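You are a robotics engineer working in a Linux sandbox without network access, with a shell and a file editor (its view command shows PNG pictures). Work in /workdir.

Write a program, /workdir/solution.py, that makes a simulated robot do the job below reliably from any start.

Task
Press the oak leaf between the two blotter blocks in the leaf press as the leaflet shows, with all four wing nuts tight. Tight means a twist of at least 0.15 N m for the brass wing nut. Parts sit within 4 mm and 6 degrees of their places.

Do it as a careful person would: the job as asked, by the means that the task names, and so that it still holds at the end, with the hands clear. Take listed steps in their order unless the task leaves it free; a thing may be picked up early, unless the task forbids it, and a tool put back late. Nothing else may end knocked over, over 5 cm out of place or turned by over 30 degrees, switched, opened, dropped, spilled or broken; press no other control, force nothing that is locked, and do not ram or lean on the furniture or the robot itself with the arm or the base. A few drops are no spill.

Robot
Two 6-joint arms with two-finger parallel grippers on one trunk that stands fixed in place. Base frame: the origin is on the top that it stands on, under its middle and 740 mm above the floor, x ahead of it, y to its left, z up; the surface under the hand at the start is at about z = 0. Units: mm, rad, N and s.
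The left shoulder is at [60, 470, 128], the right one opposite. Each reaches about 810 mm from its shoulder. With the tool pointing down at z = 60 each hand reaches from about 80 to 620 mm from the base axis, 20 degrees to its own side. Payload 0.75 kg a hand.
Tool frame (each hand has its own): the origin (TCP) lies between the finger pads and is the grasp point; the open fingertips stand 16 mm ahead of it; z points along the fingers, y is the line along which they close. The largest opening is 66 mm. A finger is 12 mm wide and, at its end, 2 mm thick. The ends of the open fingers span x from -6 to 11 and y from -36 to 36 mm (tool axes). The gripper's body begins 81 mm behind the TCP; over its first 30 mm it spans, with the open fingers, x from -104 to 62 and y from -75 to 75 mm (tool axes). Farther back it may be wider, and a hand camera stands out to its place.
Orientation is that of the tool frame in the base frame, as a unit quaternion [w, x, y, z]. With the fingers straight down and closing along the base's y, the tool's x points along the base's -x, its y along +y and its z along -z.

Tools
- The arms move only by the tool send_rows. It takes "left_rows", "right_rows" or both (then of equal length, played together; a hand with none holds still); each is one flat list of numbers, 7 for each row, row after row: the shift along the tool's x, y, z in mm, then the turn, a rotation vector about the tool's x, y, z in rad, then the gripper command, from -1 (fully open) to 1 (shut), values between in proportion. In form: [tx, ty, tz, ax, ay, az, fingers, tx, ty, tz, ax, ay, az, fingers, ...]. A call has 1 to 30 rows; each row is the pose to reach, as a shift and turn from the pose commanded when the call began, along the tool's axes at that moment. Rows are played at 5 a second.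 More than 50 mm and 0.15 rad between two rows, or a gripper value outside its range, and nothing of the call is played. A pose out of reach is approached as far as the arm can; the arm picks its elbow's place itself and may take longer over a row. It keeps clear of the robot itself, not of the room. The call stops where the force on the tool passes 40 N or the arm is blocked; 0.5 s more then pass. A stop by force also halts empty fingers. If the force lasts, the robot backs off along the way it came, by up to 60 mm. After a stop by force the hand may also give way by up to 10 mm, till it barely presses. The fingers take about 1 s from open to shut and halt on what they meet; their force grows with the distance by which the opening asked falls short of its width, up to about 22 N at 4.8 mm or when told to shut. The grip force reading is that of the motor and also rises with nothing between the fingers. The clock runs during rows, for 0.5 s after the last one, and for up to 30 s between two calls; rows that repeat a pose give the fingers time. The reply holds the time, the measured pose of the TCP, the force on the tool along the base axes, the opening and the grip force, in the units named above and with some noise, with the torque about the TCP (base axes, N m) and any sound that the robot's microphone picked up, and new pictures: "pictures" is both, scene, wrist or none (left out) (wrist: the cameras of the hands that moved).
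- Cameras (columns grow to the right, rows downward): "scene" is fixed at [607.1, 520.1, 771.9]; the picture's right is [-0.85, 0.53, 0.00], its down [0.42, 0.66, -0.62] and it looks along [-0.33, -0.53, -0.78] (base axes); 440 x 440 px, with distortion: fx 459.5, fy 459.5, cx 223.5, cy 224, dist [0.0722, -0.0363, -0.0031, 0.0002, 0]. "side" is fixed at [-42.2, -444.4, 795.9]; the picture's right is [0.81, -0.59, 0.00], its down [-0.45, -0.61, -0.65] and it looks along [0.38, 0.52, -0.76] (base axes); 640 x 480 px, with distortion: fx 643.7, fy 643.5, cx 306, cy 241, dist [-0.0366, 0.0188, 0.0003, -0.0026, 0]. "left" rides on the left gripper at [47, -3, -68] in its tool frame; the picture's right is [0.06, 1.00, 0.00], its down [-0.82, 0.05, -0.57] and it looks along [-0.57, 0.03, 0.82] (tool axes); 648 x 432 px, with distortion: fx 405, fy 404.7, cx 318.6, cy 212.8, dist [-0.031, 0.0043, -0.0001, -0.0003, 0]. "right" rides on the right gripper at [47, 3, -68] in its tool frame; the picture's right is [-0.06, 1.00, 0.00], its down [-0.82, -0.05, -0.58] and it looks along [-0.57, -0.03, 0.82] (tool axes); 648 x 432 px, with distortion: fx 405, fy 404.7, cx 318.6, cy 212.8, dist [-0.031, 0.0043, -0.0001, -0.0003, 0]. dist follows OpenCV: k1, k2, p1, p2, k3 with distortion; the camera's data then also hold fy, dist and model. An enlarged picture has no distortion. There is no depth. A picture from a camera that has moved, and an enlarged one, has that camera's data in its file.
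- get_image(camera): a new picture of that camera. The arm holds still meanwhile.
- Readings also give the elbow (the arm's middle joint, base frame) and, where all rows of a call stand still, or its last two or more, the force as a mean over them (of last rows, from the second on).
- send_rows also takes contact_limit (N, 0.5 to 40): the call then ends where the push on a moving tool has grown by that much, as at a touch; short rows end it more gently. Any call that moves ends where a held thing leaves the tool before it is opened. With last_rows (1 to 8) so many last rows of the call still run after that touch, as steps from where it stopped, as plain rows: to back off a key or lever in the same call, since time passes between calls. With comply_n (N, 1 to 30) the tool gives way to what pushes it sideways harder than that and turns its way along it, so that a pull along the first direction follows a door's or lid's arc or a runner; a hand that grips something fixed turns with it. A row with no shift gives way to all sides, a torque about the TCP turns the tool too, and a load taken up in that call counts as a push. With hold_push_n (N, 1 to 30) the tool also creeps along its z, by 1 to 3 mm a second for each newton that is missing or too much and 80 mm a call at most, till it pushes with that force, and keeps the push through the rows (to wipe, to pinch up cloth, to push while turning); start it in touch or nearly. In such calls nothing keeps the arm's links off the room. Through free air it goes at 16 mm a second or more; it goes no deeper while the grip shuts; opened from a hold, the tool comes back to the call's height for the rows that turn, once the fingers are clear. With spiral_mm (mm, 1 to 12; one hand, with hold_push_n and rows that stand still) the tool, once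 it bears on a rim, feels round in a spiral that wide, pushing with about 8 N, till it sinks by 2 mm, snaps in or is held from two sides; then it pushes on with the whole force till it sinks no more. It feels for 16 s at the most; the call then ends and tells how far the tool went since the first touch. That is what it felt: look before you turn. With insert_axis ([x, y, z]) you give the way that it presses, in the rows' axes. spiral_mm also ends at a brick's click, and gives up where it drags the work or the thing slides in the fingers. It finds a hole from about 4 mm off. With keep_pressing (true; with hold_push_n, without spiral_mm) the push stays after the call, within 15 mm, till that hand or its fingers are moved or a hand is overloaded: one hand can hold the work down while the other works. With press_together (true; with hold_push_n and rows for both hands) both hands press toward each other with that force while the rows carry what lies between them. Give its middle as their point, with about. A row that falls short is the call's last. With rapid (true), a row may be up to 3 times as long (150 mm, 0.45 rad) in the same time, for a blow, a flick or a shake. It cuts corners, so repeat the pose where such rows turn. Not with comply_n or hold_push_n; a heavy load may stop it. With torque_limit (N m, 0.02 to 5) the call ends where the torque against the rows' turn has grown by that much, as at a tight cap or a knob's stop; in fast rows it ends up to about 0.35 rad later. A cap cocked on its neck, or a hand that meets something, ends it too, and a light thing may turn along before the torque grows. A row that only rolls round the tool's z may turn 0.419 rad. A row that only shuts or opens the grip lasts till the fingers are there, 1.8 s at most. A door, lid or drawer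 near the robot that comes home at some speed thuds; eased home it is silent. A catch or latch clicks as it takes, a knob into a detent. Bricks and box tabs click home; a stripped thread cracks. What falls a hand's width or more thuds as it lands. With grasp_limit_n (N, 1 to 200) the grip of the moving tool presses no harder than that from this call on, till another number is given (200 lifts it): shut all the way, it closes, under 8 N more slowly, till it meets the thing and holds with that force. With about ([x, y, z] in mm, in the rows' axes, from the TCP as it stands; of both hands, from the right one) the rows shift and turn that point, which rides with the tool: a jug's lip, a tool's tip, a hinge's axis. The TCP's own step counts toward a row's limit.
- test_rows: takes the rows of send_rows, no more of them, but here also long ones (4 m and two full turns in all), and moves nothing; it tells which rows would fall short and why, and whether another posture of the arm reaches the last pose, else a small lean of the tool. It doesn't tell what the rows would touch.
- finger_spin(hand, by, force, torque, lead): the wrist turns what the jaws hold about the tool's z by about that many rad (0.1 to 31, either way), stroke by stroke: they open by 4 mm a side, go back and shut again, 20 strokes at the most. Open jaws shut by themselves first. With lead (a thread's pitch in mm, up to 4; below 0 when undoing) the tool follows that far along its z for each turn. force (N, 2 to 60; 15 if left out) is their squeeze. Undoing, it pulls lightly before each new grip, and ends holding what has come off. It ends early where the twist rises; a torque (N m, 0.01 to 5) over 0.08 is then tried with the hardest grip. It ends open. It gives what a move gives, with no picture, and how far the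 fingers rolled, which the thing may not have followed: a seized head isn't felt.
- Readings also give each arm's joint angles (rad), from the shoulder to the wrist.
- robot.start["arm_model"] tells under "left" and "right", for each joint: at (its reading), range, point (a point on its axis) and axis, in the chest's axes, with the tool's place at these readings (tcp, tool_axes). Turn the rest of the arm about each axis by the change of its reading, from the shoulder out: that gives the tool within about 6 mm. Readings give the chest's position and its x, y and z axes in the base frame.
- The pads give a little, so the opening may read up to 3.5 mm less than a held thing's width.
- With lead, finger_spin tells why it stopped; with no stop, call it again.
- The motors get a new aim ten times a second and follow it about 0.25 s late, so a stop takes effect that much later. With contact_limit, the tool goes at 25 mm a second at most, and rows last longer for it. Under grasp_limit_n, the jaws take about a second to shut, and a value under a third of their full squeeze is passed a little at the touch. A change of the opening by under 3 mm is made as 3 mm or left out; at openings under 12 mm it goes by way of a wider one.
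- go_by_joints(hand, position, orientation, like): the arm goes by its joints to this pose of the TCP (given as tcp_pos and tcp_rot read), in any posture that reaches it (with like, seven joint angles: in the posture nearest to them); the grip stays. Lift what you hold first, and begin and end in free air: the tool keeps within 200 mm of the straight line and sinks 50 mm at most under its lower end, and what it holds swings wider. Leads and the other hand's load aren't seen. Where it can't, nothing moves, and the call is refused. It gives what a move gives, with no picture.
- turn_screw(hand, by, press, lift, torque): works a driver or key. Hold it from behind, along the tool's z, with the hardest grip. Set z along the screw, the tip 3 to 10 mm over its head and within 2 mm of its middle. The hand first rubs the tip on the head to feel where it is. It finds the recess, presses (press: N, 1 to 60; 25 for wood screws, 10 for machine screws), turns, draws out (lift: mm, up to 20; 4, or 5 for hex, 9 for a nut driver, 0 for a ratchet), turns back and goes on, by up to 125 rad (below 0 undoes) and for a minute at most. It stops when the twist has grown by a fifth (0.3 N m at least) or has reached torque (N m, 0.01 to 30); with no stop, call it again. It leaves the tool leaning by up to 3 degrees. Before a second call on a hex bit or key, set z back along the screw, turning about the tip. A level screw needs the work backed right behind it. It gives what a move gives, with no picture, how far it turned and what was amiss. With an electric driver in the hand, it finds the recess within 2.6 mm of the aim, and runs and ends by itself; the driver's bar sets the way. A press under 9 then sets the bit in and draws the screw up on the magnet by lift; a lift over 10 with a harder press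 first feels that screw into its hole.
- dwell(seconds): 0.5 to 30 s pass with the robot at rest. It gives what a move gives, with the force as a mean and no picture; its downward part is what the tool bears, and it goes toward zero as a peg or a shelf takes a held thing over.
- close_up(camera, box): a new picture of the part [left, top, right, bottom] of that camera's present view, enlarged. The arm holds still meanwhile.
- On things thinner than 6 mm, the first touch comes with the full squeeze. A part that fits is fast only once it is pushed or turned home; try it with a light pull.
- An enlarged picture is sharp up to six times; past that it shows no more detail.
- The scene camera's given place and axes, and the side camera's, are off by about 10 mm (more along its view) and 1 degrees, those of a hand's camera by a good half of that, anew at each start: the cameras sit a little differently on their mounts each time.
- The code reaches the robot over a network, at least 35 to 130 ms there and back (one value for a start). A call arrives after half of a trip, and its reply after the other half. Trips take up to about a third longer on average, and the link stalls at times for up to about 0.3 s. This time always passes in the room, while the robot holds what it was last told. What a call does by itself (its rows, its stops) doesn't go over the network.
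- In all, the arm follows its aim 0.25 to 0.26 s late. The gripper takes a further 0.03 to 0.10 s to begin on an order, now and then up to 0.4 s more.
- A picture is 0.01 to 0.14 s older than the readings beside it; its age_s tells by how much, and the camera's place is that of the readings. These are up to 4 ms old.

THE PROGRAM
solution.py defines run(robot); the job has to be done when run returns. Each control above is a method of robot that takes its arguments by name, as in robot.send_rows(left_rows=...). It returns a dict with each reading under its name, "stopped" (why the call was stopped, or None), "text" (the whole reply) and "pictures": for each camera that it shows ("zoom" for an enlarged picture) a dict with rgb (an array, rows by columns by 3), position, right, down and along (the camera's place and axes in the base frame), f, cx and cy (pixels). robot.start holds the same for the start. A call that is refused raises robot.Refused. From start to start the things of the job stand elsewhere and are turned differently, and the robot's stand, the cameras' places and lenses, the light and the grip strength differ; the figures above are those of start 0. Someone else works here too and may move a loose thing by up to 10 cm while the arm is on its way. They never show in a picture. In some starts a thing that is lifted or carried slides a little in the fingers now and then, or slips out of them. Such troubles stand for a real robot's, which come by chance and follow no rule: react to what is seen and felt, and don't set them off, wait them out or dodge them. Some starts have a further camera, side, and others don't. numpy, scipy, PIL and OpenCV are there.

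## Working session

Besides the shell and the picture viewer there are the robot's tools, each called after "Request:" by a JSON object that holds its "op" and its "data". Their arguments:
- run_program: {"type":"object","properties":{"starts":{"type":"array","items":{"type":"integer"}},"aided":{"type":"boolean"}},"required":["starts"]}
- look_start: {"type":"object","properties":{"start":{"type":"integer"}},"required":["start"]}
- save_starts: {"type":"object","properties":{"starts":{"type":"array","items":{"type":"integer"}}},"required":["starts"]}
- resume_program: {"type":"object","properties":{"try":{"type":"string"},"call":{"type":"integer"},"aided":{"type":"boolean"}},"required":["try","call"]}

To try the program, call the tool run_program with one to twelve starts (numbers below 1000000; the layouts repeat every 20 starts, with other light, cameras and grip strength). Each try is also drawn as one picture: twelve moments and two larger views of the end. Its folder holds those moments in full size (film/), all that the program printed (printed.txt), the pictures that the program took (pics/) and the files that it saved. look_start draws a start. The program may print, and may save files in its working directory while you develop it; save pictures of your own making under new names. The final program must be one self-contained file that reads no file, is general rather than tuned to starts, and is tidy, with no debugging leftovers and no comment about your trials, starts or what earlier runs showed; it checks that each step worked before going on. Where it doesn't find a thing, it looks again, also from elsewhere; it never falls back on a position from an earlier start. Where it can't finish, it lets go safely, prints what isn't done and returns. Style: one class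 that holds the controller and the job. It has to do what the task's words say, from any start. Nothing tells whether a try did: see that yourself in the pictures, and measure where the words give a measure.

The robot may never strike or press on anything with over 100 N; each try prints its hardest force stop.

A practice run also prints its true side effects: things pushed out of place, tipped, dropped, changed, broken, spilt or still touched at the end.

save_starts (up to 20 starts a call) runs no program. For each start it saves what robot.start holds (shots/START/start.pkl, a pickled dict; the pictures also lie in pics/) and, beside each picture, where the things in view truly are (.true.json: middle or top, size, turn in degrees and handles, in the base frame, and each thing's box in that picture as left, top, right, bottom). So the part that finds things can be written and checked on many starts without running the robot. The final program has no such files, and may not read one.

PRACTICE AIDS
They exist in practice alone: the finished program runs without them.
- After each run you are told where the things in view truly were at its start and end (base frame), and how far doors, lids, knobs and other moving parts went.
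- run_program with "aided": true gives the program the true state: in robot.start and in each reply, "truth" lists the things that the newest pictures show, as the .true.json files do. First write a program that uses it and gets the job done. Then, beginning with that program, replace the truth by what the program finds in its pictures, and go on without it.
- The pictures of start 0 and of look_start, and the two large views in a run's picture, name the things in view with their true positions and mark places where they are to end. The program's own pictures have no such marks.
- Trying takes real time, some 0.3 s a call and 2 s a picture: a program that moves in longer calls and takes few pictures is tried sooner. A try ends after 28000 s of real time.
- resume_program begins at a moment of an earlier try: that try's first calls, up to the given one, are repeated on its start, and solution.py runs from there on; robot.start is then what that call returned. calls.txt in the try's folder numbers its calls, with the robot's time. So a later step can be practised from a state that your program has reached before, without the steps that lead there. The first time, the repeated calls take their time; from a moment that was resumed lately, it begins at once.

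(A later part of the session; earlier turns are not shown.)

```bash
cd /workdir && ls && wc -l p*.py dev/*.py
```

```text
dev
old
p1_geom.py
p2_vision.py
p3_models.py
p4_space.py
p5_control.py
p6_job.py
p7_nuts.py
pics
runs
shots
solution.py
start0
   157 p1_geom.py
   275 p2_vision.py
   159 p3_models.py
    24 p4_space.py
   306 p5_control.py
   359 p6_job.py
   373 p7_nuts.py
    14 dev/an1.py
    20 dev/an2.py
    30 dev/an3.py
    27 dev/an4.py
    53 dev/an5.py
    20 dev/an6.py
    32 dev/an7.py
    30 dev/an8.py
     9 dev/an9.py
    33 dev/base0.py
     4 dev/build.py
    25 dev/kin.py
    23 dev/lib.py
    13 dev/mont.py
   224 dev/p5_old.py
    61 dev/p6_old.py
    13 dev/t1.py
    12 dev/t2.py
    16 dev/t3.py
    48 dev/t4.py
     4 dev/t5.py
     8 dev/t6.py
    14 dev/t7.py
    13 dev/t8.py
    10 dev/tail_a.py
    21 dev/tail_ctl.py
    64 dev/tail_dev.py
     4 dev/tail_run.py
    12 dev/turns.py
     7 dev/tx.py
   101 dev/vis0.py
  2618 total
```

```bash
cd /workdir && cat p1_geom.py p2_vision.py
```

```text
"""Press the oak leaf between two blotters in the leaf press and tighten its four wing nuts.

All poses are 4 x 4 matrices in the base frame, in mm and rad. The readings of the arms are off
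by degrees, so the program first calibrates each arm and its camera on the press base. Every
part is then located by fitting its edges to pictures of the hand cameras.
"""
from contextlib import suppress
from copy import copy
from functools import lru_cache
from itertools import product
from types import SimpleNamespace

import cv2
import numpy as np
from numpy.linalg import inv, norm
from scipy.optimize import least_squares
from scipy.spatial.transform import Rotation

# ---------------------------------------------------------------------------------- poses


def pose(position=(0, 0, 0), rotation=np.eye(3)):
    T = np.eye(4)
    T[:3, :3], T[:3, 3] = rotation, position
    return T


def shift(x=0., y=0., z=0.):
    return pose((x, y, z))


def turn(x=0., y=0., z=0.):
    return pose(rotation=cv2.Rodrigues(np.array([x, y, z], float))[0])


def twist(six):
    """The pose with this shift and rotation vector."""
    return shift(*six[:3]) @ turn(*six[3:])


def untwist(T):
    return np.r_[T[:3, 3], Rotation.from_matrix(T[:3, :3]).as_rotvec()]


def level(x, y, z, yaw):
    return shift(x, y, z) @ turn(z=yaw)


def yaw_of(T):
    return np.arctan2(T[1, 0] - T[0, 1], T[0, 0] + T[1, 1])


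def tilt_of(T):
    return np.arccos(np.clip(T[2, 2], -1, 1))


def levelled(T):
    return level(*T[:3, 3], yaw_of(T))


def wrap(angle, period=2 * np.pi):
    return (angle + period / 2) % period - period / 2


def same_way(T, like):
    """The pose of a thing with two like ends, the way round that is closest to `like`."""
    return T if T[:3, 0] @ like[:3, 0] > 0 else T @ FLIP


def apply(T, points):
    return np.asarray(points, float) @ T[:3, :3].T + T[:3, 3]


DOWN = turn(y=np.pi)  # fingers down, the camera looking along x
FLIP = turn(z=np.pi)

# ----------------------------------------------------------------------------- kinematics

JOINTS = [0, 1, 3, 4, 5, 6]  # the entries of a reading that are real joints
SHOULDER, ROLL = np.eye(6)[[1, 5]]
LONGEST = 594.  # from the shoulder to the wrist
OPEN, SHUT = 67., -1.  # openings to ask of the fingers


def make_arm(name, start):
    """An arm's geometry with all joints at zero, and its state. Both arms count angles alike."""
    model = start["arm_model"][name]
    at, points, axes, limits = (np.array(model[key], float)[JOINTS]
                                for key in ("at", "point", "axis", "range"))
    T, home_points, signs = shift(*np.round(start["chest position"])), [], []
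    for angle, point, axis in zip(at, points, axes):
        home_points.append(apply(T, point))
        signs.append(np.sign((T[:3, :3] @ axis).sum()))
        T = T @ shift(*point) @ turn(*-angle * axis / norm(axis)) @ shift(*-point)
    _, shoulder, elbow, _, wrist, _ = home_points
    return SimpleNamespace(
        name=name, side=np.sign(shoulder[1]), sign=np.array(signs), limits=np.sort(limits.T * signs, 0),
        shoulder=shoulder, upper=(elbow - shoulder) * [1, 0, 1], fore=norm(wrist - elbow),
        hand=norm(apply(T, model["tcp"]) - wrist),
        q=at * signs, command=None, offset=np.zeros(6), opening=OPEN, gap=66.,
        load=None, parked=False)


def forward(arm, q):
    return (shift(*arm.shoulder) @ turn(z=q[0]) @ turn(y=q[1]) @ shift(*arm.upper) @ turn(y=q[2])
            @ shift(z=arm.fore) @ turn(z=q[3]) @ turn(y=q[4]) @ turn(z=q[5]) @ shift(z=arm.hand))


def stretch(arm, T):
    """The distance from the shoulder to the wrist with the tool at T."""
    return norm(T[:3, 3] - arm.hand * T[:3, 2] - arm.shoulder)


def inverse(arm, T, like, longest=np.inf):
    """The joint angles that reach T, or come closest to it, with the wrist posture of `like`."""
    d, upper = T[:3, 3] - arm.hand * T[:3, 2] - arm.shoulder, norm(arm.upper)
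    span = np.clip(norm(d), 50, min(upper + arm.fore - 1e-3, longest))
    heading, lean = np.arctan2(d[1], d[0]), np.arctan2(norm(d[:2]), d[2])
    upper_lean = (lean - np.arccos((span**2 + upper**2 - arm.fore**2) / (2 * span * upper))
                  - np.arctan2(arm.upper[0], arm.upper[2]))
    fore_lean = lean + np.arccos((span**2 + arm.fore**2 - upper**2) / (2 * span * arm.fore))
    W = turn(y=-fore_lean) @ turn(z=-heading) @ T
    options = np.array([[heading, upper_lean, fore_lean - upper_lean,
                         np.arctan2(s * W[1, 2], s * W[0, 2]), s * np.arccos(min(W[2, 2], 1)),
                         np.arctan2(s * W[2, 1], -s * W[2, 0])] for s in (1, -1)])
    return min(options, key=lambda q: norm((q - like)[3:5]))


def route(arm, q, goals, speed=1.):
    """Joint angles, a row apart, along straight lines from q through these poses."""
    path = []
    for goal in goals:
        end, origin = inverse(arm, goal, q, LONGEST + 2), forward(arm, q)[:3, 3]
        rows = max(norm(goal[:3, 3] - origin) / 28, abs(end - q).max() / .1) / speed
        for share in (1 - np.cos(np.linspace(0, np.pi, int(rows) + 3)[1:])) / 2:
            between = q + share * (end - q)
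            T = pose(origin + share * (goal[:3, 3] - origin), forward(arm, between)[:3, :3])
            path.append(inverse(arm, T, between, LONGEST + 2))
        q = end
    return path


def droop(arm, q):
    """How far each joint rests from its command: the middle and half the width of the dead band."""
    lever = (apply(turn(y=q[1]), arm.upper)[0] + arm.fore * np.sin(q[1] + q[2]) - 450) / 100
    weight = arm.load.weight if arm.load else 0
    return (np.array([0, -17 - 3.8 * lever - 4 * weight, -8.5 - 2.3 * weight, 0, 0, 0]) / 1000,
            np.array([2.5, 13.5 + 3.5 * lever, 7, 3, 3, 2.5]) / 1000)


def strain(arm, T):
    """The joint angles for T and how awkward they are, which is infinite out of reach."""
    q = inverse(arm, T, [0, 0, 0, 0, 1.5, 0])
    span = stretch(arm, T)
    if span > LONGEST or (q < arm.limits[0] + .12).any() or (q > arm.limits[1] - .12).any() or q[4] < .35:
        return q, np.inf
    return q, (max(span - 550, 0) / 20)**2 + .1 * q[5]**2 + .5 * q[3]**2

# --------------------------------------------------------------------------------- vision
# A model maps the camera's place, in the part's frame, to groups of edge samples. A sample is a
# point and its tangent. A group also says what its edges look like: a "step" towards the inside,
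# "any" step or a dark "line", in which mix of brightness, redness and yellowness, and how strong.

WIDE = (24, 16, 10, 6, 4, 3, 3)  # how many pixels far edges are sought in each round of a fit


def make_view(picture):
    """A picture without distortion, as brightness, redness and yellowness."""
    K = np.array([[picture["f"], 0, picture["cx"]],
                  [0, picture.get("fy", picture["f"]), picture["cy"]], [0, 0, 1]])
    rgb = picture["rgb"]
    if "dist" in picture:
        maps = cv2.initUndistortRectifyMap(K, np.array(picture["dist"], float), None, K,
                                           rgb.shape[1::-1], cv2.CV_32FC1)
        rgb = cv2.remap(rgb, *maps, cv2.INTER_CUBIC, borderMode=cv2.BORDER_REPLICATE)
    axes = np.transpose([picture["right"], picture["down"], picture["along"]])
    log = np.log(cv2.GaussianBlur(rgb.astype(np.float32), (0, 0), .7) + 10)
    return SimpleNamespace(
        K=K, T=pose(picture["position"], Rotation.from_matrix(axes).as_matrix()), rgb=rgb,
        tones=np.dstack([log.mean(2), log[..., 0] - log[..., 1], log[..., 1] - log[..., 2]]),
        free=np.ones(rgb.shape[:2], np.uint8))


def project(view, points):
    seen = apply(inv(view.T), points)
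    return seen[..., :2] / np.maximum(seen[..., 2:], 1) * np.diag(view.K)[:2] + view.K[:2, 2]


def on_plane(view, pixel, z):
    """Where the ray of this pixel comes down to the height z."""
    ray = view.T[:3, :3] @ inv(view.K) @ [*pixel, 1]
    return view.T[:3, 3] + ray * (z - view.T[2, 3]) / ray[2]


def sample(image, pixels):
    return cv2.remap(image, pixels.astype(np.float32), None, cv2.INTER_LINEAR,
                     borderMode=cv2.BORDER_REPLICATE)


def visible(view, pixels):
    return cv2.remap(view.free, pixels.astype(np.float32), None, cv2.INTER_NEAREST) > 0


def hide(view, *bodies):
    """The view without what the convex hulls of these sets of points cover."""
    view = copy(view)
    view.free = view.free.copy()
    for points in bodies:
        hull = cv2.convexHull(project(view, points).clip(-5000, 5000).round().astype(np.int32))
        cv2.fillConvexPoly(view.free, hull, 0)
        cv2.polylines(view.free, [hull], True, 0, 7)
    return view


def along(corners, step, closed=True):
    """Edge samples along a polygon."""
    corners = np.asarray(corners, float)
    corners = np.vstack([corners, corners[:1]]) if closed else corners
    sides = np.diff(corners, axis=0)
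    lengths = norm(sides, axis=1) + 1e-9
    ends = np.cumsum(lengths)
    count = max(1, round(ends[-1] / step))
    s = (np.arange(count) + .5) * ends[-1] / count
    k = np.searchsorted(ends, s)
    tangents = sides[k] / lengths[k, None]
    return np.hstack([corners[k + 1] - (ends[k] - s)[:, None] * tangents, tangents])


def rectangle(a, b, z=0.):
    return np.array([[a, b, z], [-a, b, z], [-a, -b, z], [a, -b, z]], float)


def circle(radius, z, centre=(0, 0), count=20):
    angles = np.arange(count) * 2 * np.pi / count
    return np.c_[centre[0] + radius * np.cos(angles), centre[1] + radius * np.sin(angles),
                 np.full(count, z)]


def silhouette(solids, eye, step):
    """Edge samples around a union of convex solids, each given by its corners."""
    ahead = np.vstack(solids).mean(0) - eye
    ahead /= norm(ahead)
    right = np.cross(ahead, np.eye(3)[np.argmin(abs(ahead))])
    axes = np.array([right, np.cross(ahead, right), ahead * norm(right)]).T

    def flatten(points):
        seen = (points - eye) @ axes
        return 1000 * seen[:, :2] / seen[:, 2:]

    rims = [solid[cv2.convexHull(flatten(solid).astype(np.float32), clockwise=True,
                                 returnPoints=False)[:, 0]] for solid in solids]
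    edges = []
    for rim in rims:
        samples = along(rim, step)
        for other in rims:
            if other is not rim:
                corners = flatten(other)
                sides = np.roll(corners, -1, 0) - corners
                d = flatten(samples[:, :3])[:, None] - corners
                outside = (sides[:, 0] * d[..., 1] - sides[:, 1] * d[..., 0]) / norm(sides, axis=1)
                samples = samples[outside.max(1) > 1]
        edges.append(samples)
    return np.vstack(edges)


def find_edges(view, T, model, reach):
    """Rows of a model point, the pixel where its edge shows, the edge's normal and a weight."""
    found = []
    steps = np.arange(-reach - 3, reach + 4.)
    for samples, kind, mix, strength in model(apply(inv(T), view.T[:3, 3])):
        if not len(samples):
            continue
        pixels = project(view, apply(T, samples[:, :3]))
        tangents = project(view, apply(T, samples[:, :3] + .1 * samples[:, 3:])) - pixels
        tangents /= norm(tangents, axis=1, keepdims=True) + 1e-12
        normals = tangents[:, ::-1] * [1, -1]
        grid = pixels[:, None] + steps[:, None] * normals[:, None]
        tones = sum(sample(view.tones, grid + k * tangents[:, None]) for k in (-1, 0, 1)) / 3
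        bias, tones = .75 * (tones[:, 4:-2, 0] - tones[:, 2:-4, 0]) * (kind != "line"), tones * mix
        if kind == "line":
            score = ((tones[:, 6:] + tones[:, :-6]) / 2 - tones[:, 3:-3]).sum(2)
        else:
            rise = tones[:, 4:-2] - tones[:, 2:-4]
            score = rise.sum(2) if kind == "step" else norm(rise, axis=2)
        free = visible(view, grid)
        free = free[:, 1:-5] & free[:, 5:-1]
        peak = (score[:, 1:-1] >= score[:, 2:]) & (score[:, 1:-1] >= score[:, :-2]) & free[:, 1:-1]
        rating = np.where(peak, score[:, 1:-1], 0) * np.exp(-.5 * (steps[4:-4] / reach)**2)
        i, j = np.arange(len(samples)), 1 + rating.argmax(1)
        before, height, after = score[i, j - 1], score[i, j], score[i, j + 1]
        bend = np.minimum(before - 2 * height + after, -1e-9)
        offset = steps[3 + j] + bias[i, j] + np.clip((before - after) / 2 / bend, -.5, .5)
        weight = np.clip(height / strength - .3, 0, 1) * peak[i, j - 1]
        rows = np.c_[samples[:, :3], pixels + offset[:, None] * normals, normals, weight]
        found.append(rows[free[:, reach]])
    return np.vstack(found)


def fit(views, model, guess, spread, reaches=(16, 10, 6, 4, 3, 3), begin=None):
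    """Fit a model's edges to the views. `spread` is how unsure the guess is, along its axes."""
    T, prior = guess if begin is None else begin, 1 / np.square(spread)
    for reach in reaches:
        edges = [find_edges(view, T, model, reach) for view in views]

        def misses(T):
            return np.concatenate([((project(view, apply(T, rows[:, :3])) - rows[:, 3:5])
                                    * rows[:, 5:7]).sum(1) for view, rows in zip(views, edges)])

        strength = np.concatenate([rows[:, 7] for rows in edges])
        miss, step, away = misses(T), np.zeros(6), untwist(inv(guess) @ T)
        J = np.transpose([(misses(T @ twist(d)) - miss) / d.sum()
                          for d in np.diag([1e-2] * 3 + [1e-4] * 3)])
        for scale in np.maximum(reach / np.array([1.5, 3, 5, 5]), .6):
            weight = strength / (1 + ((miss + J @ step) / scale)**2)**2 / scale**2
            information = (J.T * weight) @ J
            step = -np.linalg.solve(information + np.diag(prior), J.T @ (weight * miss) + prior * away)
        T = T @ twist(step)
    support = strength[abs(misses(T)) < 1.3].sum()
    return SimpleNamespace(T=T, support=support, share=support / max(len(miss), 1),
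                           information=information)


def best(fits):
    return max(fits, key=lambda found: found.support, default=None)


def from_above(view, z, xs, ys):
    """The view's tones on a level grid at the height z, and where they are usable."""
    X, Y = np.meshgrid(xs, ys)
    points = np.dstack([X, Y, np.full_like(X, z)])
    pixels = project(view, points)
    free = cv2.erode(visible(view, pixels).astype(np.uint8), np.ones((5, 5))) > 0
    free &= norm(points[..., :2] - view.T[:2, 3], axis=2) < 2.2 * (view.T[2, 3] - z)
    pixel_size = norm(points.mean((0, 1)) - view.T[:3, 3]) / view.K[0, 0]
    tones = cv2.GaussianBlur(view.tones, (0, 0), max(.4 * (xs[1] - xs[0]) / pixel_size, .3))
    return cv2.GaussianBlur(sample(tones, pixels), (0, 0), .7), free


def edge_maps(tones, free, kind, mix, strength, slack):
    """How well an edge shows within `slack` cells of every cell, for 24 directions."""
    dy, dx = np.gradient(tones * np.float32(mix), axis=(0, 1))
    maps = []
    for angle in np.arange(24, dtype=np.float32) * np.float32(np.pi / 12):
        c, s = np.cos(angle), np.sin(angle)
        rise, cross = c * dx + s * dy, c * dy - s * dx
        if kind == "line":
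            gy, gx = np.gradient(rise.sum(2))
            score = 6 * (c * gx + s * gy) - 4 * abs(c * gy - s * gx)
        elif kind == "step":
            score = 2 * (rise.sum(2) - abs(cross.sum(2)))
        else:
            score = 2 * (norm(rise, axis=2) - norm(cross, axis=2))
        score = cv2.dilate(np.clip(score / strength, 0, 1) * free, np.ones((2 * slack + 1,) * 2))
        maps.append(cv2.GaussianBlur(np.where(free, score, .3).astype(np.float32), (0, 0), slack))
    return np.array(maps)


def vote(maps, samples, cell, margin):
    """How well level edge samples show when they are shifted to each cell within the margin."""
    places = (samples[:, :2] / cell).round().astype(int).clip(-margin, margin) + margin
    bins = (np.arctan2(samples[:, 3], -samples[:, 4]) * 12 / np.pi).round().astype(int) % 24
    rows, columns = np.array(maps.shape[1:]) - 2 * margin
    return sum(maps[k, j:j + rows, i:i + columns] for (i, j), k in zip(places, bins))


def candidates(view, model, point, count, period=np.pi, reach=330):
    """The level poses within reach of a point, at its height, at which a flat model shows best."""
    steps, margin = np.arange(-reach, reach, 1.5), 45
    tones, free = from_above(view, point[2], point[0] + steps, point[1] + steps)
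    if not free.any():
        return []
    xs, ys = point[0] + steps[free.any(0)], point[1] + steps[free.any(1)]
    crop, yaws, votes = np.ix_(free.any(1), free.any(0)), np.arange(0, period, np.pi / 36), 0
    for samples, *look in model(np.array([0, 0, 1e4])):
        samples = samples[abs(samples[:, 2]) < 10].reshape(-1, 3)
        if len(samples):
            maps = np.pad(edge_maps(tones[crop], free[crop], *look, 2)[:, ::2, ::2],
                          [(0, 0), (margin, margin), (margin, margin)], constant_values=.3)
            votes += np.array([vote(maps, apply(turn(z=yaw), samples).reshape(-1, 6), 3, margin)
                               for yaw in yaws])
    poses = []
    for _ in range(count):
        k, j, i = np.unravel_index(votes.argmax(), votes.shape)
        poses.append(level(xs[2 * i], ys[2 * j], point[2], yaws[k]))
        votes[abs(wrap(yaws - yaws[k], period)) < .3, max(j - 6, 0):j + 7, max(i - 6, 0):i + 7] = 0
    return poses


def slanted_candidates(view, model, point, period):
    """Likely poses of a flat model that may lean on something near a point."""
    poses, seen = [], copy(view)
    for slope, heading in [(0, 0), *product((.35, .7), np.arange(8) * np.pi / 4)]:
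        plane = shift(*point) @ turn(slope * np.cos(heading), slope * np.sin(heading))
        seen.T = inv(plane) @ view.T
        poses += [plane @ T for T in candidates(seen, model, np.zeros(3), 2, period, 140)]
    return poses


def spots(view, z):
    """The places at the height z where something small and coloured shows, the clearest first."""
    xs, ys = np.arange(40, 580, 1.5), np.arange(-480, 500, 1.5)
    tones, free = from_above(view, z, xs, ys)
    dy, dx = np.gradient(tones * np.float32([.3, .5, 1]), axis=(0, 1))
    weight = free / ((dx**2 + dy**2).sum(2) + .05**2)
    xx, yy, xy = (cv2.GaussianBlur((a * b).sum(2) * weight, (0, 0), 6)
                  for a, b in ((dx, dx), (dy, dy), (dx, dy)))
    score = xx + yy - np.hypot(xx - yy, 2 * xy)
    j, i = np.nonzero((score == cv2.dilate(score, np.ones((21, 21)))) & (score > .08))
    return [np.array([xs[i[k]], ys[j[k]], z]) for k in np.argsort(-score[j, i])]


def solid_candidates(view, model, point, poses, reach, count):
    """Those of the poses, moved sideways by up to `reach`, at which a small model shows best."""
    cell, margin = .6, 60
    steps = cell * np.arange(-round(reach / cell) - margin, round(reach / cell) + margin + 1)
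    eye = view.T[:3, 3]
    tones, free = from_above(view, point[2], point[0] + steps, point[1] + steps)
    maps, rated = edge_maps(tones, free, *model(eye)[0][1:], 1), []
    for T in poses:
        samples = model(apply(inv(T), eye))[0][0]
        rays = apply(T, [samples[:, :3], samples[:, :3] + samples[:, 3:]]) - eye
        here, ahead = eye - point + rays * (point[2] - eye[2]) / rays[..., 2:]
        votes = vote(maps, np.c_[here, ahead - here], cell, margin) / len(samples)
        j, i = np.unravel_index(votes.argmax(), votes.shape)
        rated.append((votes.max(), shift(steps[margin + i], steps[margin + j]) @ T))
    return sorted(rated, key=lambda pair: -pair[0])[:count]


def whitener(found, floor):
    """The matrix that scales the error of a fitted pose to standard deviations."""
    covariance = 9 * inv(found.information + 1e-4 * np.eye(6)) + np.diag(np.square(floor))
    return inv(np.linalg.cholesky(covariance))
```

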